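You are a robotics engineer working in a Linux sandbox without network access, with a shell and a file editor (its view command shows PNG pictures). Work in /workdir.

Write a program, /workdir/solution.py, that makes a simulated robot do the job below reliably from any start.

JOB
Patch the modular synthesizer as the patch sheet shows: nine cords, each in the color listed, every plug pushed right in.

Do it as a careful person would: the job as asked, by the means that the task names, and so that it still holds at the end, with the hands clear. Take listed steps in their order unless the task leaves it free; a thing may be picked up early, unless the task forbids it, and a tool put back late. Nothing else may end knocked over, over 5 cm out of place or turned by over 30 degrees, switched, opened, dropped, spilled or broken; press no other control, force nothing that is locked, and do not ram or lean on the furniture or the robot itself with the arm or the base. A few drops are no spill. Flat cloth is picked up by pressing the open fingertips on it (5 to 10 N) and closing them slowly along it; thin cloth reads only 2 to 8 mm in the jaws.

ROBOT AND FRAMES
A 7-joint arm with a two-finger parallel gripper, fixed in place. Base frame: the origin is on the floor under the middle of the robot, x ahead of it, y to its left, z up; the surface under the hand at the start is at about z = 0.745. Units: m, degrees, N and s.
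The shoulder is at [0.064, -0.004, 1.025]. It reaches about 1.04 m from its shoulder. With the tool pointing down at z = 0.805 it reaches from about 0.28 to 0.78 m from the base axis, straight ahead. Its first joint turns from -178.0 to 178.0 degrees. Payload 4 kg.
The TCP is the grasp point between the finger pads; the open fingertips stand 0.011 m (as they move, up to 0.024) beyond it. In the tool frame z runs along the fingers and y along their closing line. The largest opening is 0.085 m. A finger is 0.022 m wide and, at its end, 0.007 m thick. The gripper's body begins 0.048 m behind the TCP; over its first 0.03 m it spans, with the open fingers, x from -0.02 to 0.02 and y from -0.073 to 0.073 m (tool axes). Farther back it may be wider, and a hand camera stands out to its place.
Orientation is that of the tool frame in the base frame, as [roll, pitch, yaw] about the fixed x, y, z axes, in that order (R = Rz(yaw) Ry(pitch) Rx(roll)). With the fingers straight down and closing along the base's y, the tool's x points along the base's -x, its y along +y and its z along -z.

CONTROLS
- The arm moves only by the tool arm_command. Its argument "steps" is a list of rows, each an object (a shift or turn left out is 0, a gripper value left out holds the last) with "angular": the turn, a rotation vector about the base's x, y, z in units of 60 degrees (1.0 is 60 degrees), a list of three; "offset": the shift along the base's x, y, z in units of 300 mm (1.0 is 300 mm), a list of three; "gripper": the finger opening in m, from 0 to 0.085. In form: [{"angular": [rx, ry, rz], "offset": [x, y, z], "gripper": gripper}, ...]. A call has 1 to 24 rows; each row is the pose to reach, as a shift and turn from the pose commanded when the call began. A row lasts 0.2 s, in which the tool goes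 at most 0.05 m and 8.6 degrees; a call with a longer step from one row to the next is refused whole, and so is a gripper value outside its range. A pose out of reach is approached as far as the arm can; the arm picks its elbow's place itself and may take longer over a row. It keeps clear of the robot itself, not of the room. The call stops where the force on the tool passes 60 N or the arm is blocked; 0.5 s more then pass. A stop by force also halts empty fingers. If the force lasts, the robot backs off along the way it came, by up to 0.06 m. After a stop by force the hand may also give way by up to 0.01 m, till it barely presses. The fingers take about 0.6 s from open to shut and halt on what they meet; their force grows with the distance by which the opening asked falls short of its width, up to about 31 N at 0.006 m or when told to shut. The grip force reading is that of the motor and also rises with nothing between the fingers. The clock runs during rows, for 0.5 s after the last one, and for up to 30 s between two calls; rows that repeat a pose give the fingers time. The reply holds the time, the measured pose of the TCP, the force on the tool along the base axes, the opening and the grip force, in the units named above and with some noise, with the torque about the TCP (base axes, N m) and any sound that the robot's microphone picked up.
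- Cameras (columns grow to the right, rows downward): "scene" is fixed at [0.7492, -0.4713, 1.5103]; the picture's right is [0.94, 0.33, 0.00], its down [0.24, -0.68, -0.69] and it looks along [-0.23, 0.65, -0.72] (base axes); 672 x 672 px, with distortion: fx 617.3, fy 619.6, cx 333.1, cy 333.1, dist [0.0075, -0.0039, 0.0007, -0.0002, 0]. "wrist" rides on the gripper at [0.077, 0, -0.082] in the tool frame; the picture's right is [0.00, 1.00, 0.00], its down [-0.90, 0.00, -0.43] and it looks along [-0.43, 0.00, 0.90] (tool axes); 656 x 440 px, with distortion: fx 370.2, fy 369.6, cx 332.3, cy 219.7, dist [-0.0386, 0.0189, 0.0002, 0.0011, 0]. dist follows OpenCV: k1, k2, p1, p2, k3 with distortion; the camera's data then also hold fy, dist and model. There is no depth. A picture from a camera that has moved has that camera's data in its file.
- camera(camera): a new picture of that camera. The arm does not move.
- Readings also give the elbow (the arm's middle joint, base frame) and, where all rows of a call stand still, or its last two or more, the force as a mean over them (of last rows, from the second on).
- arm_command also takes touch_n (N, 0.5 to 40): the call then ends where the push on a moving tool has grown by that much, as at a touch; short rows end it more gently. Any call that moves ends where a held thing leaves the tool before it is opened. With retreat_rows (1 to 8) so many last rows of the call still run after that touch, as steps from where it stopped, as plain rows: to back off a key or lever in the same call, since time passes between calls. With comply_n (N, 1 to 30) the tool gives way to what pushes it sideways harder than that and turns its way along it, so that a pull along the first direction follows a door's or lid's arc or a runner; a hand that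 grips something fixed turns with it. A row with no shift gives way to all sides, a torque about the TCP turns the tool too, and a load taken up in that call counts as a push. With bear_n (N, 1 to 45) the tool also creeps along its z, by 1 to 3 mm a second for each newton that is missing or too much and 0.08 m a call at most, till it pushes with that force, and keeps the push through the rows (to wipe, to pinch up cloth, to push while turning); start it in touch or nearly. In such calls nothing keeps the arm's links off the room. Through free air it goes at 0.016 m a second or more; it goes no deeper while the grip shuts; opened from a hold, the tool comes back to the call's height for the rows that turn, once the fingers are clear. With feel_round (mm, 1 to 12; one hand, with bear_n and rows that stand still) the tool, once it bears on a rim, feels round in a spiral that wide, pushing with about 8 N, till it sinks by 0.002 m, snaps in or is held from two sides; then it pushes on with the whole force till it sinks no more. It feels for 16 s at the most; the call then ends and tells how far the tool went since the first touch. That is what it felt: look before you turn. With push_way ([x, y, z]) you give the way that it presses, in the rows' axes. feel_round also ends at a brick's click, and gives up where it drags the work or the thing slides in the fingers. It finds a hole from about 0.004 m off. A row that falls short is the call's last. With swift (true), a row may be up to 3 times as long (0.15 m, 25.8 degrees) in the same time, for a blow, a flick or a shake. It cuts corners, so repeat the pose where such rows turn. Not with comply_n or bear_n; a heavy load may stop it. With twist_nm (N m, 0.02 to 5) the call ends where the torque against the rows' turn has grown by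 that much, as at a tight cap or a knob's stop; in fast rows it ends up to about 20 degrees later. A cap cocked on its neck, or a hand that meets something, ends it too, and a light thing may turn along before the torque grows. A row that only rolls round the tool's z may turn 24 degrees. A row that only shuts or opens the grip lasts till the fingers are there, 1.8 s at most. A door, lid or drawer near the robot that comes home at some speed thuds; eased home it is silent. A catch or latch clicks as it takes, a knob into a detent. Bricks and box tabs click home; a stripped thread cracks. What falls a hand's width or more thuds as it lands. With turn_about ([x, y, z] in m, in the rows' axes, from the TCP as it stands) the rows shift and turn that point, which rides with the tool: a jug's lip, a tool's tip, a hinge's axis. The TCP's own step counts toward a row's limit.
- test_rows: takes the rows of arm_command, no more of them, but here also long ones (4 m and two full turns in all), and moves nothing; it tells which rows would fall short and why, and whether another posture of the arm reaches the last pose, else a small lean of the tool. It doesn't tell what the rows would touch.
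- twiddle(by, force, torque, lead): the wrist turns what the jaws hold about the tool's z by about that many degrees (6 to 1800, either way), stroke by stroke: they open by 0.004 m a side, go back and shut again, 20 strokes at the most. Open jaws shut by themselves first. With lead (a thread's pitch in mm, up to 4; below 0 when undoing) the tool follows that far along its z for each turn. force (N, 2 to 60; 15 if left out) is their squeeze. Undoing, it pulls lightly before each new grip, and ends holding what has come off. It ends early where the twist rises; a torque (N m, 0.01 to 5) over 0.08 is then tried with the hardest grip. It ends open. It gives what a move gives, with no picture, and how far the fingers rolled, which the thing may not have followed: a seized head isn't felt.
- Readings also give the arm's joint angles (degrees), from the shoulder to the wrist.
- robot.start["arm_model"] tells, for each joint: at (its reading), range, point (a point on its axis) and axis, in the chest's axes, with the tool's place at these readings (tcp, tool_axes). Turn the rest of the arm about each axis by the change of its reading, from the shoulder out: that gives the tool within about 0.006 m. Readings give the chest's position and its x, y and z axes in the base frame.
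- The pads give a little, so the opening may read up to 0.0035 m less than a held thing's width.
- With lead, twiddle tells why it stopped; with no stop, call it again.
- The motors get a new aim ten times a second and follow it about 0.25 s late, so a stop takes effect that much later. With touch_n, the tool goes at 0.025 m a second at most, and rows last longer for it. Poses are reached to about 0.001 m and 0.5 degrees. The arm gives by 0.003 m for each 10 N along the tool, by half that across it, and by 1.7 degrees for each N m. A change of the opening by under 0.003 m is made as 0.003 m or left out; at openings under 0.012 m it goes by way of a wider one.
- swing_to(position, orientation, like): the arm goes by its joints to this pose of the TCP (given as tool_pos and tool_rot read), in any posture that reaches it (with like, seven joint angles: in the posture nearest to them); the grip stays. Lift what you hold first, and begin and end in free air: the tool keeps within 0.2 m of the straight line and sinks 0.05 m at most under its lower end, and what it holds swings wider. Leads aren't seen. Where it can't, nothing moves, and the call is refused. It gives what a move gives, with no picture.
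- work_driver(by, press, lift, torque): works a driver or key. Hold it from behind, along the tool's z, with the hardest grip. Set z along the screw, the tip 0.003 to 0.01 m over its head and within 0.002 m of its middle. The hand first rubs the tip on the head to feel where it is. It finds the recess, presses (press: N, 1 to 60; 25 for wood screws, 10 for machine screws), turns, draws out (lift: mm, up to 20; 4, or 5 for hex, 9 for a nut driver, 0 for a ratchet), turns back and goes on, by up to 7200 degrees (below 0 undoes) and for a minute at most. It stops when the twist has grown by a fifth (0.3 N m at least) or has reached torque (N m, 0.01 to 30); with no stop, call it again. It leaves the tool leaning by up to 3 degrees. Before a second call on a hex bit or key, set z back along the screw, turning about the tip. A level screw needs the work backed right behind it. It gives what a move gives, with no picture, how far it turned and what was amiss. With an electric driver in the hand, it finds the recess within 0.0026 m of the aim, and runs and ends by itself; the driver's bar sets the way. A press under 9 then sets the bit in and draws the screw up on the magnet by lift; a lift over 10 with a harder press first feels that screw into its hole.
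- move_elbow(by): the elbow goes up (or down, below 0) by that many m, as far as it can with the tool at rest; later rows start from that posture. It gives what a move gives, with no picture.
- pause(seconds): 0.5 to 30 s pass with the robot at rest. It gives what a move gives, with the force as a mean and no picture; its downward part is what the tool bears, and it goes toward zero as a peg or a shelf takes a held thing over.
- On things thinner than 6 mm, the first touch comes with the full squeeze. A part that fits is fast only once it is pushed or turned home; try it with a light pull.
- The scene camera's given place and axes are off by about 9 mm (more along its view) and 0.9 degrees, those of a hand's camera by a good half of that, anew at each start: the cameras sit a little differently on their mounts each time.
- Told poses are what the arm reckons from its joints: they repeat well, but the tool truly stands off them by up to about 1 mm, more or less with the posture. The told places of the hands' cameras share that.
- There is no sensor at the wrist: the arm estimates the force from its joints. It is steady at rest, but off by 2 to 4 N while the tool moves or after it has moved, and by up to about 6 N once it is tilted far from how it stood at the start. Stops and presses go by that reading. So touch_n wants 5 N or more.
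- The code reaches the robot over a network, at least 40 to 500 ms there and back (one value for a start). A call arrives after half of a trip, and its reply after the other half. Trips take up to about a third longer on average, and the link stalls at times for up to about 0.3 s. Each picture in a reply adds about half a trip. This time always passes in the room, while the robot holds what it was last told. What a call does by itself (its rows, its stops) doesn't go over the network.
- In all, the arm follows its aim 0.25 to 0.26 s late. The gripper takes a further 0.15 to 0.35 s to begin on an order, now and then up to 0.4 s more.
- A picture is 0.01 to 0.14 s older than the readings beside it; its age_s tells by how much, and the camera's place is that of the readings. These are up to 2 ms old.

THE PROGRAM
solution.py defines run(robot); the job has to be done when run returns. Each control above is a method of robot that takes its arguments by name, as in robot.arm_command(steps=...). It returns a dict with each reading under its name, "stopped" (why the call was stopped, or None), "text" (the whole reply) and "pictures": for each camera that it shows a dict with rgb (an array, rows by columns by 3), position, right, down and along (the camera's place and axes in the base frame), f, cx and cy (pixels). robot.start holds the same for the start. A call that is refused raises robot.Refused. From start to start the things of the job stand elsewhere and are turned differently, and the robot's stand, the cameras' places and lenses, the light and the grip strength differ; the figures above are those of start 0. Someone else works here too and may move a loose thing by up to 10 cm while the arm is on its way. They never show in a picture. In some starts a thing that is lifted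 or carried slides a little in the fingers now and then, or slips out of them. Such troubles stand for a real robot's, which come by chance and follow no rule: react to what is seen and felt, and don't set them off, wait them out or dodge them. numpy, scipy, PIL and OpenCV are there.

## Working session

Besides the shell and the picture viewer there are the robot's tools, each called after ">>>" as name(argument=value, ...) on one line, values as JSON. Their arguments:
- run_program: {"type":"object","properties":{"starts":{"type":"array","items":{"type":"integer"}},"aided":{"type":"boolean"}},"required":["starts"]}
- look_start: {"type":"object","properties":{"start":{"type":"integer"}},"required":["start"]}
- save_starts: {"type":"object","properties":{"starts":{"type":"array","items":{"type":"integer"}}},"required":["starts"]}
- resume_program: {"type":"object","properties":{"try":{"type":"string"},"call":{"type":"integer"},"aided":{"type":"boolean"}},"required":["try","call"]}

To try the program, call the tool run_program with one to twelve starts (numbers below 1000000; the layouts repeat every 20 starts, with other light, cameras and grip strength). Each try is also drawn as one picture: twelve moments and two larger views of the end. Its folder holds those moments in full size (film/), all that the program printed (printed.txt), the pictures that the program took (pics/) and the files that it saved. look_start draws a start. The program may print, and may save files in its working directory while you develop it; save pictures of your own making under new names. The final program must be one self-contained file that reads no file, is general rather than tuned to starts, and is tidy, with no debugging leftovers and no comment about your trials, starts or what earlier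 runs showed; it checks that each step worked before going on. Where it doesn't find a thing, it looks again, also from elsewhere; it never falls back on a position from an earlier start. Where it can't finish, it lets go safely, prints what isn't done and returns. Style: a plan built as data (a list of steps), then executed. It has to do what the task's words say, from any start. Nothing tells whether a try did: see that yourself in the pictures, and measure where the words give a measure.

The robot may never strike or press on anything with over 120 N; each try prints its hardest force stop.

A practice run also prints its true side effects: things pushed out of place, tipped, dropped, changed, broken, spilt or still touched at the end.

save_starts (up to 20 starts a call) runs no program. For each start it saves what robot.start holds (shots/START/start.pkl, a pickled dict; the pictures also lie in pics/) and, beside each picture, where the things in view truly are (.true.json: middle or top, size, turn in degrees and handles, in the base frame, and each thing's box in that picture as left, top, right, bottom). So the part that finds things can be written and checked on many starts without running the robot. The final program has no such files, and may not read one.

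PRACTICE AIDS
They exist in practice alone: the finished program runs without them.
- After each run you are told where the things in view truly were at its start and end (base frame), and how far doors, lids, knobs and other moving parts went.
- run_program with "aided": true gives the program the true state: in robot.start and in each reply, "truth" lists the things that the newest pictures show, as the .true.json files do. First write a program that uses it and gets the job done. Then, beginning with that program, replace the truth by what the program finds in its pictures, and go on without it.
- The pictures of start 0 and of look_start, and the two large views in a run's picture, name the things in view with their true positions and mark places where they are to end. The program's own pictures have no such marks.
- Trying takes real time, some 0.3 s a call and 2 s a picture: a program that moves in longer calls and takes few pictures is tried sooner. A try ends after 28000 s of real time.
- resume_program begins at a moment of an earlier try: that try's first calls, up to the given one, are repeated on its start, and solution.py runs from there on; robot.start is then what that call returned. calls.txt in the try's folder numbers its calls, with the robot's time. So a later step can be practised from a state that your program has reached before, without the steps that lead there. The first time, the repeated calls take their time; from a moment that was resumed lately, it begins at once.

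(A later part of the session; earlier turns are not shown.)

View /workdir/v/a.png

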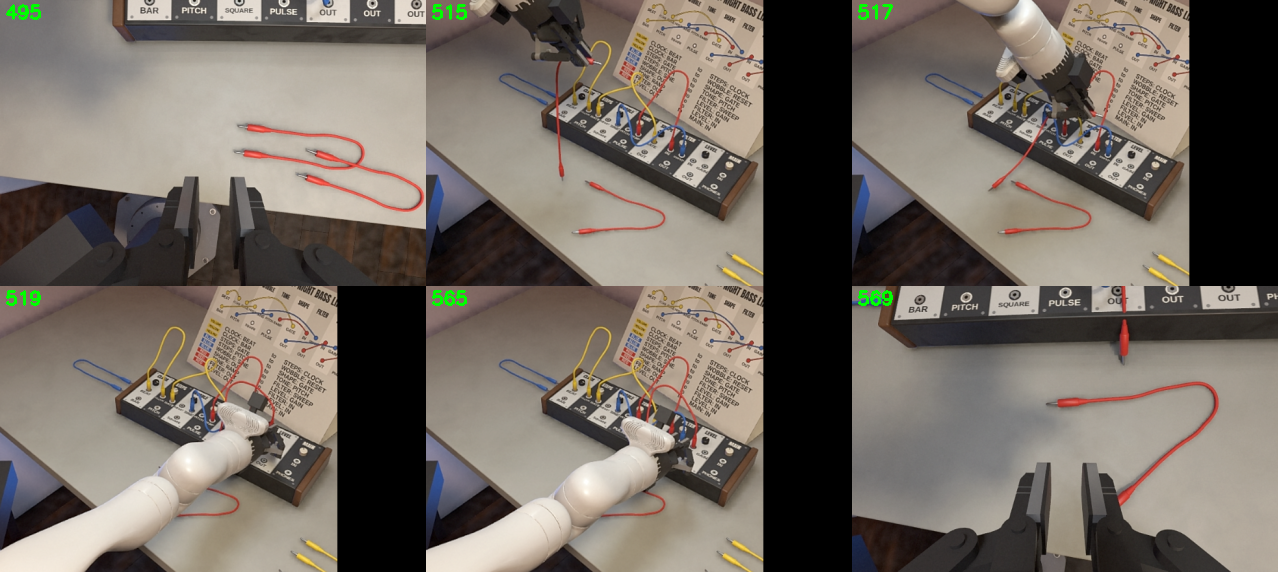

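```bash
cd /workdir; ls; wc -l src/*.py; cat src/a_head.py
```

```text
dev
pics
runs
shots
solution.py
src
src_014
src_015
start0
v
  248 src/a_head.py
  283 src/b_view.py
  170 src/c_plugs.py
  196 src/d_arm.py
  169 src/e_room.py
  178 src/f_pilot.py
  651 src/g_skills.py
 1895 total
"""Patch the modular synthesizer as its patch sheet shows.

A plug is taken from the table with the hand leaning over its cord, turned upright and pushed into its jack.
Places on the synthesizer are given in the panel frame: x along the panel to the right, y to its back, z up,
with the origin on the panel in the middle of the upper row of jacks. Poses are 4 x 4 matrices.
"""
import itertools
from dataclasses import dataclass
import os, pickle, time  #DBG

import cv2
import numpy as np
from scipy.spatial.transform import Rotation

cv2.setNumThreads(1)

# ---------------------------------------------------------------- the job

PATCH_SHEET = [
    ("yellow", "CLOCK: BEAT", "STEPS: CLOCK"),
    ("yellow", "CLOCK: BAR", "WOBBLE: RESET"),
    ("yellow", "STEPS: GATE", "SHAPE: GATE"),
    ("blue", "STEPS: PITCH", "TONE: PITCH"),
    ("blue", "WOBBLE: SINE", "FILTER: SWEEP"),
    ("blue", "SHAPE: OUT", "LEVEL: GAIN"),
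    ("red", "TONE: RAMP", "FILTER: IN"),
    ("red", "FILTER: OUT", "LEVEL: IN"),
    ("red", "LEVEL: OUT", "MAIN: IN"),
]
COLOURS = ("yellow", "blue", "red")
# Lines of the sheet, and whether their second jack comes first. A plug in the lower row bars the way to the jacks behind it.
WORK_ORDER = [(0, False), (6, False), (4, False), (2, False), (7, True), (1, False), (5, False), (3, False), (8, False)]

# Module, its upper jacks from left to right, its lower jack. Light and dark modules alternate.
MODULES = [
    ("CLOCK", ["BEAT"], "BAR"),
    ("STEPS", ["CLOCK", "GATE"], "PITCH"),
    ("WOBBLE", ["RESET", "SINE"], "SQUARE"),
    ("TONE", ["PITCH", "RAMP"], "PULSE"),
    ("SHAPE", ["GATE"], "OUT"),
    ("FILTER", ["IN", "SWEEP"], "OUT"),
    ("LEVEL", ["IN", "GAIN"], "OUT"),
    ("MAIN", ["IN"], "PHONES"),
]
MODULE_WIDTH = 0.054
MODULE_X = (np.arange(len(MODULES)) - 3.5) * MODULE_WIDTH
PANEL_FRONT, PANEL_BACK = -0.0623, 0.0663
LOWER_ROW, KNOB_ROW = -0.0381, 0.0275
RING_RADIUS = 0.0065
CASE_HEIGHT = 0.0508
CASE_LOW, CASE_HIGH = np.array([-0.236, -0.070, -0.06]), np.array([0.236, 0.074, 0.0])
TABLE_Z = 0.745


def list_jacks():
    jacks = {}
    for x, (module, upper, lower) in zip(MODULE_X, MODULES):
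        for k, name in enumerate(upper):
            shift = (k - (len(upper) - 1) / 2) * MODULE_WIDTH / 2
            jacks[f"{module}: {name}"] = np.array([x + shift, 0.0, 0.0])
        jacks[f"{module}: {lower}"] = np.array([x, LOWER_ROW, 0.0])
    return jacks


JACKS = list_jacks()

# A plug: the pin stands out of the barrel's front face, the strain relief follows behind the barrel.
PIN, BARREL, RELIEF = 0.0143, 0.024, 0.010
BARREL_RADIUS, CORD_RADIUS, CORD_LENGTH = 0.0045, 0.002, 0.285

# The hand, in the tool frame, with the fingers nearly shut.
FINGER_END, FINGER_HALF_WIDTH = 0.0244, 0.011
PINCH = np.array([0.0, 0.0, 0.02])

X, Y, UP = np.eye(3)


class Trouble(Exception):
    """A step did not work."""


def log(*a):  #DBG
    with open("log.txt", "a") as f:  #DBG
        print(*[np.round(x, 4) if isinstance(x, (np.ndarray, float)) else x for x in a], file=f)  #DBG


# ---------------------------------------------------------------- geometry

def unit(v):
    v = np.asarray(v, float)
    return v / np.maximum(np.linalg.norm(v, axis=-1, keepdims=True), 1e-12)


def norm(v):
    return np.linalg.norm(v, axis=-1)


def rotation(vector):
    return Rotation.from_rotvec(vector).as_matrix()


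def rotation_vector(matrix):
    return Rotation.from_matrix(matrix).as_rotvec()


def about(axis, degrees):
    return rotation(unit(axis) * np.radians(degrees))


def angle_between(a, b):
    return np.degrees(np.arccos(np.clip(np.sum(unit(a) * unit(b), -1), -1, 1)))


def level(v):
    return unit(v * np.array([1.0, 1.0, 0.0]))


def axes(z, x):
    """The rotation with this z axis whose x axis is nearest to the given one."""
    z = unit(z)
    x = unit(x - (x @ z) * z)
    return np.column_stack([x, np.cross(z, x), z])


def pose(place, turn=np.eye(3), point=np.zeros(3)):
    """The pose with this rotation that puts its own `point` at `place`."""
    matrix = np.eye(4)
    matrix[:3, :3] = turn
    matrix[:3, 3] = place - turn @ point
    return matrix


def apply(frame, points):
    return points @ frame[:3, :3].T + frame[:3, 3]


def inverse(frame):
    return pose(np.zeros(3), frame[:3, :3].T, frame[:3, 3])


def shifted(frame, by):
    return pose(frame[:3, 3] + by, frame[:3, :3])


def small_pose(six):
    return pose(six[:3], rotation(six[3:]))


def between(a, b, fractions):
    """Poses on the way from a to b, along which the pinch point goes straight."""
    f = np.asarray(fractions, float)[:, None]
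    turns = rotation(f * rotation_vector(b[:3, :3] @ a[:3, :3].T)) @ a[:3, :3]
    way = np.tile(np.eye(4), (len(f), 1, 1))
    way[:, :3, :3] = turns
    way[:, :3, 3] = (1 - f) * apply(a, PINCH) + f * apply(b, PINCH) - turns @ PINCH
    return way


def path_through(poses, step=0.04, turn=7.5):
    """Rows through the given poses, after the first, at most `step` m and `turn` degrees apart."""
    rows = []
    for a, b in zip(poses, poses[1:]):
        angle = norm(rotation_vector(b[:3, :3] @ a[:3, :3].T))
        length = norm(apply(b, PINCH) - apply(a, PINCH)) + angle * norm(PINCH)
        count = max(1, int(np.ceil(max(length / step, np.degrees(angle) / turn))))
        rows.extend(between(a, b, np.arange(1, count + 1) / count))
    return np.array(rows)


def turning(a, b, long_way=False):
    """Poses from a to b that turn about the vertical, the short or the long way round, and tilt evenly meanwhile."""
    x, y, z, w = Rotation.from_matrix(b[:3, :3] @ a[:3, :3].T).as_quat()
    yaw = (2 * np.arctan2(z, w) + np.pi) % (2 * np.pi) - np.pi
    tilt = rotation_vector(rotation(-yaw * UP) @ b[:3, :3] @ a[:3, :3].T)
    yaw -= np.copysign(2 * np.pi, yaw) * long_way
    fractions = np.linspace(0, 1, 2 + int(abs(yaw) / 0.8))[1:]
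    return [pose((1 - f) * apply(a, PINCH) + f * apply(b, PINCH), rotation(f * yaw * UP) @ rotation(f * tilt) @ a[:3, :3], PINCH)
            for f in fractions]


def block(xs, ys, zs):
    return np.array(list(itertools.product(xs, ys, zs)), float)


def robust_fit(misfit, x, step, scales):
    """Gauss-Newton steps that give little weight to errors beyond each of the scales in turn."""
    for scale in scales:
        error = misfit(x)
        slope = np.column_stack([(misfit(x + d) - misfit(x - d)) / (2 * step) for d in np.eye(len(x)) * step])
        weight = 1 / np.sqrt(1 + (error / scale) ** 2)
        x = x + np.clip(np.linalg.lstsq(slope * weight[:, None], -error * weight, rcond=None)[0], -3, 3)
    return x


# ---------------------------------------------------------------- the shape of the hand

def finger_end(gap):
    """How far the fingertips stand beyond the TCP; they swing on links."""
    return np.sqrt(0.0575 ** 2 - (gap / 2 - 0.0055) ** 2) - 0.0331


def hand_parts(gap, spare=0.012):
    """The hand as blocks of eight corners each, in the tool frame; the fingers and their links come first."""
    y, z = gap / 2, finger_end(gap)
    knuckle = 0.063 + 0.12 * gap

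    def link(half, inner, outer, heights):
        return np.array([[x, sides[k], heights[k]] for x in (-half, half) for sides in (inner, outer) for k in (0, 1)])

    finger = [
        block((-0.011, 0.011), (y, y + 0.007), (z - 0.0375, z)),
        link(0.008, (y + 0.007, y + 0.007), (y + 0.011, y + 0.0135), (z - 0.004, z - 0.018)),
        block((-0.008, 0.008), (y + 0.007, y + 0.0135), (z - 0.0375, z - 0.018)),
        link(0.0135 + spare / 2, (y + 0.004, 0.01), (y + 0.019 + spare, knuckle - 0.012 + spare), (z - 0.038, -0.056)),
    ]
    camera = block((-0.013, 0.013), (-0.013, 0.013), (-0.036, 0.0)) @ about(Y, -25.5).T + [0.077, 0, -0.082]
    body = [
        block((-0.02, 0.02), (-knuckle, knuckle), (-0.08, -0.048)),
        block((-0.027, 0.027), (-0.04, 0.04), (-0.3, -0.07)),
        block((-0.04, 0.04), (-0.027, 0.027), (-0.3, -0.07)),
        block((-0.058, -0.03), (-0.017, 0.017), (-0.12, -0.07)),
        block((0.03, 0.075), (-0.047, 0.047), (-0.165, -0.125)),
        camera,
    ]
    return finger + [part * [1, -1, 1] for part in finger] + body


def hand_points(gap):
    """Points all over the hand, closest together on the fingers."""
    points = []
    for index, part in enumerate(hand_parts(gap)):
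        corners = part.reshape(2, 2, 2, 3)
        spacing = 0.005 if index % 4 < 3 and index < 8 else 0.009 if index < 9 or index > 12 else 0.016
        edges = (corners[1, 0, 0], corners[0, 1, 1] - corners[0, 0, 1] + corners[0, 0, 0], corners[0, 0, 1])
        steps = [np.linspace(0, 1, int(np.ceil(norm(edge - corners[0, 0, 0]) / spacing)) + 1) for edge in edges]
        weights = [np.column_stack([1 - f, f]) for f in steps]
        grid = np.einsum("ai,bj,ck,ijkd->abcd", *weights, corners)
        skin = np.ones(grid.shape[:3], bool)
        skin[1:-1, 1:-1, 1:-1] = False
        points.append(grid[skin])
    return np.concatenate(points)


OPENING = 0.016
HAND = hand_points(OPENING)
FINGERTIPS = block(np.linspace(-0.011, 0.011, 9), [side * y for side in (-1, 1) for y in (0.0065, 0.009, 0.012, 0.015, 0.018)],
                   FINGER_END - np.array([0, 0.003, 0.006]))
FINGERTIPS = FINGERTIPS[(np.abs(FINGERTIPS[:, 1]) < 0.016) | (FINGERTIPS[:, 2] < FINGER_END - 0.002)]
```

```bash
cd /workdir; cat src/d_arm.py
```

```text
# ---------------------------------------------------------------- the arm

class Kinematics:
    """The arm's joints, for many postures at once."""

    def __init__(self, start):
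        model, chest = start["arm_model"], np.array(start["chest position"])
        self.zero, self.range = np.radians(model["at"]), np.radians(model["range"])
        self.points, self.axes = np.array(model["point"]) + chest, unit(model["axis"])
        self.tool = pose(np.array(model["tcp"]) + chest, Rotation.from_matrix(np.array(model["tool_axes"]).T).as_matrix())
        self.cross = np.array([np.cross(np.eye(3), axis) for axis in self.axes])
        self.shoulder = self.points[1]

    def forward(self, joints):
        """Tool places, tool rotations, Jacobians and the joints' places."""
        turn, shift = np.tile(np.eye(3), (len(joints), 1, 1)), np.zeros((len(joints), 3))
        points, directions = [], []
        for angle, point, axis, cross in zip((joints - self.zero).T, self.points, self.axes, self.cross):
            points.append(turn @ point + shift)
            directions.append(turn @ axis)
            turn = turn @ (np.eye(3) + np.sin(angle)[:, None, None] * cross + (1 - np.cos(angle))[:, None, None] * (cross @ cross))
            shift = points[-1] - turn @ point
        place = turn @ self.tool[:3, 3] + shift
        points, directions = np.stack(points, 1), np.stack(directions, 1)
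        jacobian = np.concatenate([np.cross(directions, place[:, None] - points), 0.3 * directions], 2).transpose(0, 2, 1)
        return place, turn @ self.tool[:3, :3], jacobian, points

    def step(self, joints, goals, wish=None):
        """One least-motion step toward the goal poses: new joints, error before it, the elbow's height."""
        place, turn, jacobian, points = self.forward(joints)
        error = np.concatenate([goals[:, :3, 3] - place, 0.3 * rotation_vector(goals[:, :3, :3] @ turn.transpose(0, 2, 1))], 1)
        solver = jacobian.transpose(0, 2, 1) @ np.linalg.inv(jacobian @ jacobian.transpose(0, 2, 1) + 2e-5 * np.eye(6))
        change = (solver @ error[..., None])[..., 0]
        if wish is not None:
            change += wish - (solver @ jacobian @ wish[..., None])[..., 0]
        change *= np.minimum(1, 0.35 / np.maximum(np.abs(change).max(1, keepdims=True), 1e-9))
        return joints + change, norm(error), points[:, 3, 2]

    def drift(self, joints):
        """How far the tool gives sideways for each metre that it gives upward under a push."""
        jacobian = self.forward(joints[None])[2][0, :3]
        give = jacobian @ (np.array([1, 2, 1.3, 1, 1, 1, 1]) * jacobian[2])
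        return give / give[2] - UP

    def margin(self, joints):
        """Degrees to the nearest end of a joint's range; the elbow's ends count as a little farther off."""
        room = np.minimum(joints - self.range[:, 0], self.range[:, 1] - joints)
        room[..., 3] = np.minimum(2 * (self.range[3, 1] - joints[..., 3]), joints[..., 3] - np.radians(12))
        return np.degrees(room.min(-1))

    def postures(self, goals):
        """For each pose the plainest posture, elbow up, and its margin, which is negative out of reach."""
        goals = np.repeat(np.asarray(goals), 4, 0)
        wrist = goals[:, :3, 3] - 0.31 * goals[:, :3, 2] - self.shoulder
        bearing = np.arctan2(wrist[:, 1], wrist[:, 0])
        joints = np.tile([[0, 0.5, 0, 1.5, 0, q6, q7] for q6 in (1.1, -0.9) for q7 in (1.0, -1.0)], (len(goals) // 4, 1))
        joints[:, 0] = bearing
        for k in range(45):
            wish = np.maximum(self.range[:, 0] + 0.25 - joints, 0) - np.maximum(joints - self.range[:, 1] + 0.25, 0)
            wish[:, 2] -= 0.4 * joints[:, 2]
            joints, error, _ = self.step(joints, goals, wish * (k < 38))
            joints[:, ::2] = (joints[:, ::2] + np.pi) % (2 * np.pi) - np.pi
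            joints[:, 1::2] = np.clip(joints[:, 1::2], self.range[1::2, 0], self.range[1::2, 1])
        margin = np.where(error < 0.002, self.margin(joints), -1 - 100 * error)
        cost = np.abs(joints[:, 2::2]) @ [1, 0.5, 0.2] + 0.2 * np.maximum(12 - margin, 0) + 10 * (margin < 0)
        best = np.arange(0, len(goals), 4) + cost.reshape(-1, 4).argmin(1)
        return joints[best], margin[best]

    def track(self, joints, paths):
        """What the arm makes of rows: last joints, least margin and lowest elbow, for several paths."""
        joints = np.broadcast_to(joints, (len(paths), 7)).copy()
        margin, elbow = np.full(len(paths), 90.0), np.full(len(paths), 9.0)
        for k in range(max(map(len, paths))):
            goals = np.array([path[min(k, len(path) - 1)] for path in paths])
            for _ in range(3):
                joints, error, height = self.step(joints, goals)
            margin = np.minimum(margin, np.where(error < 0.003, self.margin(joints), -1))
            elbow = np.minimum(elbow, height)
        return joints, margin, elbow


class Arm:
    """The robot's controls, in terms of poses."""

    def __init__(self, robot):
        self.robot = robot
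        start = robot.start
        if "arm_model" not in start:  #DBG
            start = pickle.load(open(f"/workdir/shots/{int(os.getcwd().split('start')[-1].split('_')[0]) % 20}/start.pkl", "rb"))  #DBG
        self.kinematics = Kinematics(start)
        self.bias, self.snapped = np.eye(4), False
        self.note(robot.start)
        self.aim = self.pose
        self.mounts, self.correction = [], np.zeros(6)
        self.calls, self.began = 0, time.time()  #DBG

    def note(self, reply):
        """Take in a reply's readings; tells whether the move was done in full."""
        self.reply = reply  #DBG
        self.reading = pose(np.array(reply["tool_pos"]), Rotation.from_euler("xyz", reply["tool_rot"], degrees=True).as_matrix())
        self.pose = self.reading @ self.bias
        self.snapped |= "snap" in reply["text"]
        self.joints = np.radians(reply["joint angles"])
        self.gap = reply["finger_gap"]
        self.force = np.array(reply["wrist_force"])
        return not reply["stopped"] and "out of reach" not in reply["text"]

    def say(self, tag, goal=None):  #DBG
        self.calls += 1; r = self.reply  #DBG
        skip = ('time', 'tool_pos', 'tool_rot', 'wrist_force', 'ft_torque', 'finger_gap', 'gripper_force', 'joint angles', 'elbow', 'chest position', 'chest axes', "joints allow a turn about the tool's z of", 'mean force')  #DBG
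        extra = [l for l in r['text'].split('\n') if l.split(':')[0] not in skip]  #DBG
        err = '' if goal is None else np.round((self.pose[:3, 3] - goal[:3, 3]) * 1e3, 1)  #DBG
        log(f"    #{self.calls} {tag} t={r['time']} w={time.time() - self.began:.0f}", r['tool_pos'], err, 'F', r['wrist_force'], r['finger_gap'], np.round(r['joint angles']).astype(int), *extra)  #DBG

    def follow(self, rows, grip=None, **options):
        """Go through the rows; tells whether all were reached."""
        for first in range(0, len(rows), 24):
            part = rows[first:first + 24]
            steps = [{"offset": ((row[:3, 3] - self.aim[:3, 3]) / 0.3).tolist(),
                      "angular": (np.degrees(rotation_vector(row[:3, :3] @ self.aim[:3, :3].T)) / 60).tolist()} for row in part]
            if grip is not None:
                steps[0]["gripper"] = float(grip)
            done = self.note(self.robot.arm_command(steps=steps, **options))
            self.say(f"rows{len(steps)}", part[-1])  #DBG
            self.aim = part[-1] if done else self.pose
            if not done:
                return False
        return True

    def move(self, *poses, step=0.04, turn=7.5, rest=0, grip=None, **options):
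        rows = path_through([self.aim, *poses], step, turn)
        return self.follow(np.concatenate([rows] + [rows[-1:]] * rest), grip, **options)

    def shift(self, by, **options):
        return self.move(shifted(self.aim, by), **options)

    def grip(self, gap):
        self.follow([self.aim], gap)

    def swing(self, goal, joints):
        try:
            done = self.note(self.robot.swing_to(
                position=goal[:3, 3].tolist(), orientation=Rotation.from_matrix(goal[:3, :3]).as_euler("xyz", degrees=True).tolist(),
                like=np.degrees(joints).tolist()))
        except self.robot.Refused as e:  #DBG
            log("swing refused", e); self.calls += 1  #DBG
            return False  #DBG
        except self.robot.Refused:
            return False
        self.say("swing", goal)  #DBG
        self.aim = self.pose
        return done

    @property
    def told_mount(self):
        """The hand camera's pose in the tool frame, as the robot tells it."""
        mean = np.mean(self.mounts, 0)
        return pose(mean[:3, 3], Rotation.from_matrix(mean[:3, :3]).as_matrix())

    def view_of(self, picture):
        view = View(picture, self.gap)
        if not self.correction.any():
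            self.mounts.append(inverse(self.reading) @ view.told)
        return view.mount_on_hand(self.told_mount, self.correction)

    def look(self, pressing=False):
        """A view from the hand. It tells the tool's pose best, so later moves count from it unless the hand presses."""
        reply = self.robot.camera(camera="wrist")
        self.snapped |= "snap" in reply["text"]
        picture = reply["pictures"]["wrist"]
        view = self.view_of(picture)
        self.calls += 1; view.n = self.calls; log(f"    #{self.calls} look", np.round((view.tool[:3, 3] - self.aim[:3, 3]) * 1e3, 1), np.degrees(rotation_vector(view.tool[:3, :3] @ self.aim[:3, :3].T)).round(1))  #DBG
        os.makedirs("d", exist_ok=True); cv2.imwrite(f"d/{self.calls:04d}.png", view.rgb[:, :, ::-1]); pickle.dump(dict(pic={k: v for k, v in picture.items() if k != "rgb"}, gap=self.gap, pose=self.pose, mount=self.told_mount, corr=self.correction), open(f"d/{self.calls:04d}.pkl", "wb"))  #DBG
        self.pose, self.bias = view.tool, inverse(self.reading) @ view.tool
        if not pressing:
            self.aim = view.tool
        return view

    def scene(self):
        view = View(self.robot.camera(camera="scene")["pictures"]["scene"])
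        self.calls += 1; log(f"    #{self.calls} scene"); os.makedirs("d", exist_ok=True); cv2.imwrite(f"d/{self.calls:04d}s.png", view.rgb[:, :, ::-1])  #DBG
        return view


CAMERA_MOUNT = pose(np.array([0.077, 0, -0.081]), axes([-0.43, 0, 0.903], Y))


def viewpoint(target, distance, sight, heading):
    """The tool pose whose camera looks along `sight`, with the heading upward in the picture and the target above the fingers."""
    turn = axes(sight, np.cross(heading, UP))
    return pose(target, turn, distance * np.array([0, -0.12, 1])) @ inverse(CAMERA_MOUNT)


def leaning(direction, degrees):
    """The direction that leans from straight down toward a level direction."""
    return about(np.cross(direction, UP), degrees) @ -UP
```

```bash
cd /workdir; cat src/b_view.py src/c_plugs.py
```

```text
# ---------------------------------------------------------------- pictures

def sample(image, pixels):
    """Bilinear values of an image at pixel places of any shape."""
    flat = np.asarray(pixels, np.float32).reshape(-1, 2)
    padded = np.zeros((len(flat) // 256 * 256 + 256, 2), np.float32)
    padded[:len(flat)] = flat
    values = cv2.remap(image, padded.reshape(-1, 256, 2), None, cv2.INTER_LINEAR, borderMode=cv2.BORDER_REPLICATE)
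    return values.reshape(-1)[:len(flat)].reshape(np.shape(pixels)[:-1])


def disc(radius):
    return cv2.getStructuringElement(cv2.MORPH_ELLIPSE, (2 * radius + 1, 2 * radius + 1))


class View:
    """A picture with its camera."""

    def __init__(self, picture, gap=None):
        self.rgb = picture["rgb"]
        self.focal = np.array([picture["f"], picture.get("fy", picture["f"])], float)
        self.centre = np.array([picture["cx"], picture["cy"]], float)
        self.distortion = np.array(picture.get("dist", np.zeros(5)), float)
        turn = Rotation.from_matrix(np.column_stack([picture[k] for k in ("right", "down", "along")])).as_matrix()
        self.told = self.camera = pose(np.array(picture["position"], float), turn)
        self.grey = cv2.cvtColor(self.rgb, cv2.COLOR_RGB2GRAY).astype(np.float32)
        self.gap, self.tool = gap, None
        self.hand = np.zeros(self.grey.shape, np.float32)
        self._masks, self._fields = None, {}

    def mount_on_hand(self, told_mount, correction):
        """Place a hand camera's view by the camera's true seat, and mark what the fingers hide."""
        self.camera = self.told @ small_pose(correction)
        self.tool = self.told @ inverse(told_mount)
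        self.hand = np.zeros(self.grey.shape, np.float32)
        for part in hand_parts(self.gap, spare=0)[:9]:
            hull = cv2.convexHull(self.project(apply(self.tool, part)).astype(np.float32))
            cv2.fillConvexPoly(self.hand, np.round(hull).astype(np.int32), 1.0)
        return self

    @property
    def place(self):
        return self.camera[:3, 3]

    def project(self, points, camera=None):
        camera = self.camera if camera is None else camera
        local = (points - camera[:3, 3]) @ camera[:3, :3]
        depth = np.maximum(local[..., 2], 1e-4)
        x, y = np.clip(local[..., 0] / depth, -4, 4), np.clip(local[..., 1] / depth, -4, 4)
        k1, k2, p1, p2, k3 = self.distortion
        r = np.minimum(x * x + y * y, 2.0)
        radial = 1 + r * (k1 + r * (k2 + r * k3))
        bent = np.stack([x * radial + 2 * p1 * x * y + p2 * (r + 2 * x * x),
                         y * radial + p1 * (r + 2 * y * y) + 2 * p2 * x * y], -1)
        return bent * self.focal + self.centre

    def rays(self, pixels):
        """Directions through pixels, scaled to unit depth."""
        matrix = np.array([[self.focal[0], 0, self.centre[0]], [0, self.focal[1], self.centre[1]], [0, 0, 1]])
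        flat = cv2.undistortPoints(np.asarray(pixels, float).reshape(-1, 1, 2), matrix, self.distortion)[:, 0]
        return np.column_stack([flat, np.ones(len(flat))]) @ self.camera[:3, :3].T

    def pixel_size(self, points):
        """Metres per pixel at these points."""
        return np.maximum((points - self.place) @ self.camera[:3, 2], 1e-4) / self.focal[0]

    def shows(self, pixels, margin=2):
        """Which pixel places lie in the picture and are not behind the hand."""
        height, width = self.grey.shape
        inside = np.all((pixels >= margin) & (pixels <= np.array([width, height]) - 1 - margin), -1)
        return inside & (sample(self.hand, pixels) < 0.5)

    @property
    def masks(self):
        if self._masks is None:
            self._masks = colour_masks(self.rgb)
        return self._masks

    @property
    def cords(self):
        return self.masks["yellow"] | self.masks["blue"] | self.masks["red"]

    def field(self, colour):
        """Signed distance in pixels to the outline of a colour, positive inside; other cords may cross it."""
        if colour not in self._fields:
            mask = self.masks[colour]
            mask = mask | (cv2.morphologyEx(mask, cv2.MORPH_CLOSE, disc(7)) & cv2.dilate(self.cords & ~mask, disc(1)))
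            inner = cv2.distanceTransform(mask, cv2.DIST_L2, cv2.DIST_MASK_PRECISE)
            outer = cv2.distanceTransform(1 - mask, cv2.DIST_L2, cv2.DIST_MASK_PRECISE)
            signed = np.where(mask > 0, inner - 0.5, 0.5 - np.minimum(outer, 200)).astype(np.float32)
            self._fields[colour] = cv2.GaussianBlur(signed, (0, 0), 0.6)
        return self._fields[colour]


def colour_masks(rgb):
    """Where a picture shows the yellow, blue and red of the cords."""
    hue, saturation, value = cv2.split(cv2.cvtColor(cv2.GaussianBlur(rgb.astype(np.float32), (0, 0), 0.6), cv2.COLOR_RGB2HSV))
    chroma = saturation * value
    masks = {
        "yellow": (hue > 36) & (hue < 70) & (saturation > 0.55) & (chroma > 22),
        "blue": (hue > 205) & (hue < 240) & (saturation > 0.42) & (chroma > 22),
        "red": ((hue < 13) | (hue > 345)) & (saturation > 0.55) & (chroma > 25),
    }
    return {name: cv2.morphologyEx(mask.astype(np.uint8), cv2.MORPH_CLOSE, disc(1)) for name, mask in masks.items()}


# ---------------------------------------------------------------- finding the panel

def panel_edges():
    """Points on the printed edges of the panel, their normals from dark to light, and which are straight."""
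    points, normals = [], []
    half = MODULE_WIDTH / 2 - 0.0003
    for x in MODULE_X[::2]:
        for side in (-1, 1):
            for y in np.linspace(PANEL_FRONT + 0.004, PANEL_BACK - 0.004, 25):
                points.append([x + side * half, y, 0])
                normals.append(-side * X)
        for y, normal in ((PANEL_FRONT, Y), (PANEL_BACK, -Y)):
            for shift in np.linspace(-0.016, 0.016, 9):
                points.append([x + shift, y, 0])
                normals.append(normal)
    straight = len(points)
    for jack in JACKS.values():
        light = np.floor(jack[0] / MODULE_WIDTH) % 2 == 0
        for angle in np.linspace(0, 2 * np.pi, 16, endpoint=False):
            out = np.array([np.cos(angle), np.sin(angle), 0])
            points.append(jack * [1, 1, 0] + RING_RADIUS * out)
            normals.append(out if light else -out)
    return np.array(points), np.array(normals), np.arange(len(points)) < straight


EDGE_POINTS, EDGE_NORMALS, EDGE_STRAIGHT = panel_edges()


def panel_pose(four):
    return pose(four[:3], rotation(UP * four[3]))


def panel_numbers(panel):
    return np.append(panel[:3, 3], np.arctan2(panel[1, 0], panel[0, 0]))


def guess_panels(view, height):
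    """Likely poses of the panel, from its stripes in a picture laid flat at the panel's height."""
    cell, reach, half = 0.005, 220, 46
    xs = np.arange(-reach, reach + 1) * cell
    grid = np.stack([*np.meshgrid(xs, xs), np.full((len(xs), len(xs)), height)], -1)
    pixels = view.project(grid)
    flat = cv2.GaussianBlur(np.log(sample(view.grey, pixels) + 15), (0, 0), 1)
    flat = np.tanh((flat - cv2.GaussianBlur(flat, (0, 0), 8)) / 0.25) * view.shows(pixels)
    local = grid[reach - half:reach + half + 1, reach - half:reach + half + 1]
    places = grid[half:-half, half:-half]
    found = []
    for yaw in np.radians(np.arange(-180, 180, 2.0)):
        turn = rotation(UP * yaw)
        x, y = local @ turn[:, 0], local @ turn[:, 1]
        inside = (np.abs(x) < 4 * MODULE_WIDTH) & (y > PANEL_FRONT) & (y < PANEL_BACK)
        stripes = np.where(np.floor(x / MODULE_WIDTH) % 2 == 0, 1, -1) * inside / inside.sum()
        match = cv2.matchTemplate(flat.astype(np.float32), stripes.astype(np.float32), cv2.TM_CCORR)
        match[places @ turn[:, 1] < 0.15] = -1
        best = np.unravel_index(match.argmax(), match.shape)
        found.append((match[best], np.append(places[best], yaw)))
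    guesses = []
    for score, four in sorted(found, key=lambda item: -item[0]):
        if score > 0.2 and all(norm(four[:2] - other[:2]) > 0.04 for other in guesses):
            guesses.append(four)
    return [panel_pose(four) for four in guesses[:3]]


@dataclass
class Edges:
    """Points in space that were matched to edges in a picture."""
    points: np.ndarray
    pixels: np.ndarray
    normals: np.ndarray
    sought: int

    def misfit(self, view, frame, camera):
        return np.sum((view.project(apply(frame, self.points), camera) - self.pixels) * self.normals, 1)


def match_edges(view, frame, points, tangents, normals, reach, on_hand=False):
    """Find edges that go from dark to light along their normals, within `reach` of where they are expected."""
    offsets = np.linspace(-reach, reach, 25)
    pixels = view.project(apply(frame, points[:, None] + offsets[:, None] * normals[:, None]))
    free = (on_hand | view.shows(pixels).all(1)) & (sample(view.cords.astype(np.float32), pixels).max(1) < 0.3)
    profile = sample(view.grey, pixels) + 10
    slope = np.gradient(cv2.GaussianBlur(profile, (5, 1), 1), axis=1)
    peak = np.clip(slope.argmax(1), 2, len(offsets) - 3)
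    rows = np.arange(len(points))
    before, at, after = (slope[rows, peak + k] for k in (-1, 0, 1))
    fine = np.clip(0.5 * (after - before) / np.maximum(2 * at - before - after, 1e-6), -1, 1)
    rise = profile[rows, np.minimum(peak + 5, 24)] / profile[rows, np.maximum(peak - 5, 0)]
    good = free & (rise > 1.25) & (at >= slope.max(1))
    found = pixels[rows, peak] + fine[:, None] * (pixels[rows, peak + 1] - pixels[rows, peak - 1]) / 2
    across = unit((view.project(apply(frame, points + 1e-3 * tangents)) - pixels[:, 12])[:, ::-1] * [1, -1])
    return Edges(points[good], found[good], across[good], free.sum())


def match_panel(view, panel, reach):
    use = EDGE_STRAIGHT | (reach < 0.0035)
    return match_edges(view, panel, EDGE_POINTS[use], np.cross(UP, EDGE_NORMALS[use]), EDGE_NORMALS[use], reach)


def fit_panel(views, panel, reaches):
    """Fit the panel's pose to views; also gives the share of its visible edges that agree."""
    first = numbers = panel_numbers(panel)

    def misfit(x):
        return np.concatenate([edges.misfit(view, panel_pose(x), view.camera) for view, edges in zip(views, matches)])

    for reach in reaches:
        matches = [match_panel(view, panel_pose(numbers), reach) for view in views]
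        if sum(len(edges.points) for edges in matches) < 30:
            return panel, 0.0
        numbers = robust_fit(lambda x: np.append(misfit(x), np.tile((x - first) * [2, 2, 40, 0.5], 8)),
                             numbers, 1e-5, max(0.4, reach * 300) * np.array([4, 2, 1, 1]))
    return panel_pose(numbers), np.sum(np.abs(misfit(numbers)) < 0.9) / sum(edges.sought for edges in matches)


def find_panel(view, guesses=None):
    """The best fit of the panel to one view, and its share of agreeing edges; the stripes repeat, so neighbours are tried."""
    guesses = guess_panels(view, TABLE_Z + CASE_HEIGHT) if guesses is None else guesses
    fits = [fit_panel([view], shifted(guess, guess[:3, 0] * 2 * MODULE_WIDTH * k), (0.012, 0.006, 0.003))
            for guess in guesses for k in (0, -1, 1)]
    return max(fits, key=lambda fit: fit[1], default=(None, 0.0))


# ---------------------------------------------------------------- the hand camera's seat

def finger_edges(gap):
    """Points on the outline of the fingertips as the hand camera sees it, their tangents and outward normals."""
    near, far, inner, end = 0.0087, -0.0108, gap / 2 + 0.0001, finger_end(gap)
    edges = []
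    for side in (1, -1):
        edges += [([near, side * (inner + k), end], Y, unit(X + UP)) for k in np.linspace(0.0015, 0.0055, 6)]
        edges += [([near, side * (inner + 0.0071), end - k], UP, side * Y) for k in np.linspace(0.001, 0.004, 3)]
        edges += [([k, side * inner, end], X, -side * Y) for k in np.linspace(-0.009, 0.007, 6)]
        edges += [([far, side * inner, end - k], UP, -side * Y) for k in np.linspace(0.002, 0.012, 4)]
    return [np.array(column, float) for column in zip(*edges)]


def search_seat(views, told_mount, correction):
    """The shift of the hand camera with which the fingers best cover their place in the pictures."""
    shifts = block(np.linspace(-0.016, 0.016, 27), np.linspace(-0.016, 0.016, 27), np.linspace(-0.034, 0.034, 29))
    seat = told_mount @ small_pose(np.append(np.zeros(3), correction[3:]))
    scores = 0.0
    for view in views:
        points, _, normals = finger_edges(view.gap)
        light = np.log(cv2.GaussianBlur(view.grey, (0, 0), 1.5) + 10)
        places = points - (shifts @ told_mount[:3, :3].T)[:, None]
        outside, inside = (sample(light, view.project(places + k * normals, seat)) for k in (0.001, -0.001))
        scores = scores + np.clip(outside - inside, -0.3, 0.5).sum(1)
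    return shifts[scores.argmax()]


def calibrate(views, panel, told_mount):
    """The panel's pose and the hand camera's correction, from the panel's print and the fingers' outline."""
    first = numbers = np.append(panel_numbers(panel), np.zeros(6))

    def misfit(x):
        correction = small_pose(x[4:])
        parts = [0.5 * edges.misfit(view, panel_pose(x), view.told @ correction) for view, edges in zip(views, printed)]
        parts += [edges.misfit(view, np.eye(4), told_mount @ correction) for view, edges in zip(views, fingers)]
        return np.concatenate(parts + [np.tile((x - first) * ([1, 1, 5, 0.2] + [5] * 3 + [4] * 3), 8)])

    for panel_reach, finger_reach in ((0.012, 0), (0.006, 0), (0.003, 0), (0.003, 0.002), (0.0015, 0.001)):
        for view in views:
            view.mount_on_hand(told_mount, numbers[4:])
        printed, fingers = [match_panel(view, panel_pose(numbers), panel_reach) for view in views], []
        if finger_reach > 0.001:
            numbers = np.concatenate([numbers[:4], search_seat(views[:3], told_mount, numbers[4:]), numbers[7:]])
        if finger_reach:
            fingers = [match_edges(view.mount_on_hand(told_mount, numbers[4:]), view.tool, *finger_edges(view.gap), finger_reach, True)
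                       for view in views]
        numbers = robust_fit(misfit, numbers, 1e-5, max(0.4, panel_reach * 150) * np.array([16, 4, 2, 1, 1]))
    for view in views:
        view.mount_on_hand(told_mount, numbers[4:])
    agreeing = [np.mean(np.abs(edges.misfit(view, view.tool, view.camera)) < 1) * len(edges.points) / max(edges.sought, 1)
                for view, edges in zip(views, fingers) if len(edges.points)]
    return panel_pose(numbers), numbers[4:], np.median(agreeing or [0])


# ---------------------------------------------------------------- finding plugs

@dataclass
class Plug:
    colour: str
    front: np.ndarray    # middle of the barrel's front face
    axis: np.ndarray     # from the cord to the pin
    misfit: float = 0.0  # of its outline in the pictures, in metres

    def at(self, along):
        return self.front + np.multiply.outer(along, self.axis)

    @property
    def middle(self):
        return self.at(-BARREL / 2)

    def moved(self, frame):
        return Plug(self.colour, apply(frame, self.front), frame[:3, :3] @ self.axis, self.misfit)


def outline_table():
    """Points of a plug's coloured outline: place along it, radius, angle from its side toward its front."""
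    half = [(s, BARREL_RADIUS, 0) for s in np.linspace(-0.023, -0.002, 7)]
    half += [(-0.027, 0.0036, 0), (-0.03, 0.0032, 0), (-0.033, 0.0027, 0)]
    half += [(0, BARREL_RADIUS, angle) for angle in (20, 40, 55, 70, 84)]
    return np.array(half + [(s, radius, 180 - angle) for s, radius, angle in half])


OUTLINE = outline_table()


def outline(front, axis, eye):
    """Points in space on the outline of plugs as seen from `eye`; works on arrays of plugs."""
    sight = unit(eye - front + axis * BARREL / 2)
    side = unit(np.cross(axis, sight))
    forward = np.cross(side, axis) * np.where(np.sum(axis * sight, -1, keepdims=True) < 0, 1, -1)
    along, radius, angle = (OUTLINE[:, k, None] for k in range(3))
    return (front[..., None, :] + along * axis[..., None, :]
            + radius * (np.cos(np.radians(angle)) * side[..., None, :] + np.sin(np.radians(angle)) * forward[..., None, :]))


def colour_depth(view, colour, points):
    """How far, in metres, points appear inside a colour, and which of them the view shows."""
    pixels = view.project(points)
    return sample(view.field(colour), pixels) * view.pixel_size(points), view.shows(pixels)


def plug_misfit(views, colour, front, axis):
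    """Mean distance of plugs' outlines from the outline of their colour, over the views that show them."""
    total, count = 0.0, 0.0
    spine = front[..., None, :] + np.array([-0.004, -0.012, -0.021, -0.03, -0.039])[:, None] * axis[..., None, :]
    for view in views:
        depth, shown = colour_depth(view, colour, outline(front, axis, view.place))
        inner, _ = colour_depth(view, colour, spine)
        error = np.minimum(np.abs(depth), 0.002).mean(-1) + np.clip(0.0005 - inner, 0, 0.002).mean(-1)
        seen = shown.mean(-1) > 0.9
        total, count = total + error * seen, count + seen
    return np.where(count > 0, total / np.maximum(count, 1), 1.0), count


def shows_plug(view, plug):
    return view.shows(view.project(outline(plug.front, plug.axis, view.place))).mean() > 0.9


def lying_on(ground):
    return [(0.0, ground + BARREL_RADIUS), (-BARREL, ground + BARREL_RADIUS)]


def fit_plug(views, plug, rests=()):
    """Fit a plug to the views that show it; `rests` are places along it whose heights are known."""
    views = [view for view in views if shows_plug(view, plug)]
    across = axes(plug.axis, np.roll(plug.axis, 1) * [1, -1, 1] + 1e-3)[:, :2]

    def unpack(x):
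        axis = unit(plug.axis + across @ x[3:] / 20)
        return plug.middle + x[:3] / 1000 + axis * BARREL / 2, axis

    def misfit(x):
        front, axis = unpack(x)
        parts = [colour_depth(view, plug.colour, outline(front, axis, view.place))[0] * 1000 for view in views]
        parts += [np.full(12, (front[2] + along * axis[2] - height) * 1000) for along, height in rests]
        return np.concatenate(parts + [x * 0.03])

    x = robust_fit(misfit, np.zeros(5), 0.1, (0.8, 0.5, 0.3, 0.3, 0.3, 0.3))
    front, axis = unpack(x)
    return Plug(plug.colour, front, axis, float(plug_misfit(views, plug.colour, front, axis)[0]))


def sphere_directions(count):
    k = np.arange(count) + 0.5
    z, angle = 1 - 2 * k / count, np.pi * (1 + 5 ** 0.5) * k
    return np.column_stack([np.sqrt(1 - z * z) * np.cos(angle), np.sqrt(1 - z * z) * np.sin(angle), z])


def ridge_pixels(view, colour):
    """Pixels along the middle of a colour's patches, and the half width there."""
    field = view.field(colour)
    rows, columns = np.nonzero((field > 1.0) & (field > cv2.dilate(field, disc(1)) - 0.3))
    return np.column_stack([columns, rows]).astype(float), field[rows, columns]


def best_plugs(views, colour, seeds, scores, directions, limit, rests=(), views_needed=1):
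    """Plugs that fit at the seed points, the best first."""
    plugs = []
    shifts = np.linspace(-0.01, 0.01, 7)[:, None, None] + BARREL / 2
    for _ in range(16):
        if not len(seeds):
            break
        near = norm(seeds - seeds[scores.argmax()]) < 0.012
        weights = np.exp((scores[near] - scores.max()) / 0.0003)
        centre = weights @ seeds[near] / weights.sum()
        fronts = (centre + shifts * directions).reshape(-1, 3)
        tried = np.tile(directions, (len(shifts), 1))
        errors, count = plug_misfit(views, colour, fronts, tried)
        errors[count < views_needed] = 1
        first = errors.argmin()
        second = np.where(tried @ tried[first] < 0.5, errors, 1).argmin()
        fits = [fit_plug(views, Plug(colour, fronts[k], tried[k]), rests) for k in (first, second) if errors[k] < 0.0016]
        plug = min(fits, key=lambda fit: fit.misfit, default=None)
        if plug is not None and plug.misfit < limit:
            plugs.append(plug)
            near |= norm(seeds[:, None] - plug.at(np.linspace(-0.03, 0, 7))).min(1) < 0.006
        seeds, scores = seeds[~near], scores[~near]
    return distinct(plugs)


def distinct(plugs):
    kept = []
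    for plug in sorted(plugs, key=lambda plug: plug.misfit):
        spine = plug.at(np.linspace(-BARREL, 0, 6))
        if all(other.colour != plug.colour or norm(spine - other.middle).min() > 0.007 for other in kept):
            kept.append(plug)
    return kept


def lying_plugs(view, colour, table):
    """Plugs of a colour that lie on the table, from one view."""
    pixels, half_width = ridge_pixels(view, colour)
    if not len(pixels):
        return []
    rays = view.rays(pixels)
    height = table + BARREL_RADIUS
    points = view.place + rays * ((height - view.place[2]) / np.minimum(rays[:, 2], -0.05))[:, None]
    radius = half_width * view.pixel_size(points)
    thick = (radius > 0.0031) & (radius < 0.007) & (rays[:, 2] < -0.3)
    angles = np.radians(np.arange(0, 360, 10))
    directions = np.column_stack([np.cos(angles), np.sin(angles), 0 * angles])
    return best_plugs([view], colour, points[thick], -np.abs(radius[thick] - 0.0045), directions, 0.0007, lying_on(table))


def plugs_in_space(views, colour, wanted):
    """Plugs of a colour in any attitude, from views taken from several places; `wanted` limits the search."""
    seeds = []
    for view in views:
        pixels, half_width = ridge_pixels(view, colour)
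        if len(pixels):
            depths = np.outer(view.focal[0] * BARREL_RADIUS / half_width, np.linspace(0.72, 1.3, 40))
            points = (view.place + view.rays(pixels)[:, None] * depths[..., None]).reshape(-1, 3)
            seeds.append(points[wanted(points)])
    seeds = np.concatenate(seeds or [np.zeros((0, 3))])
    if not len(seeds):
        return []
    depths, shown = map(np.array, zip(*(colour_depth(view, colour, seeds) for view in views)))
    thick = shown & (depths > 0.003)
    good = (thick.sum(0) >= 2) & (thick.sum(0) >= shown.sum(0) - 1)
    scores = np.where(thick, np.minimum(depths, 0.0045) - 0.0025, 0).sum(0)
    plugs = best_plugs(views, colour, seeds[good], scores[good], sphere_directions(220), 0.0008, views_needed=2)
    return [plug for plug in plugs if wanted(plug.middle[None])[0]]
```

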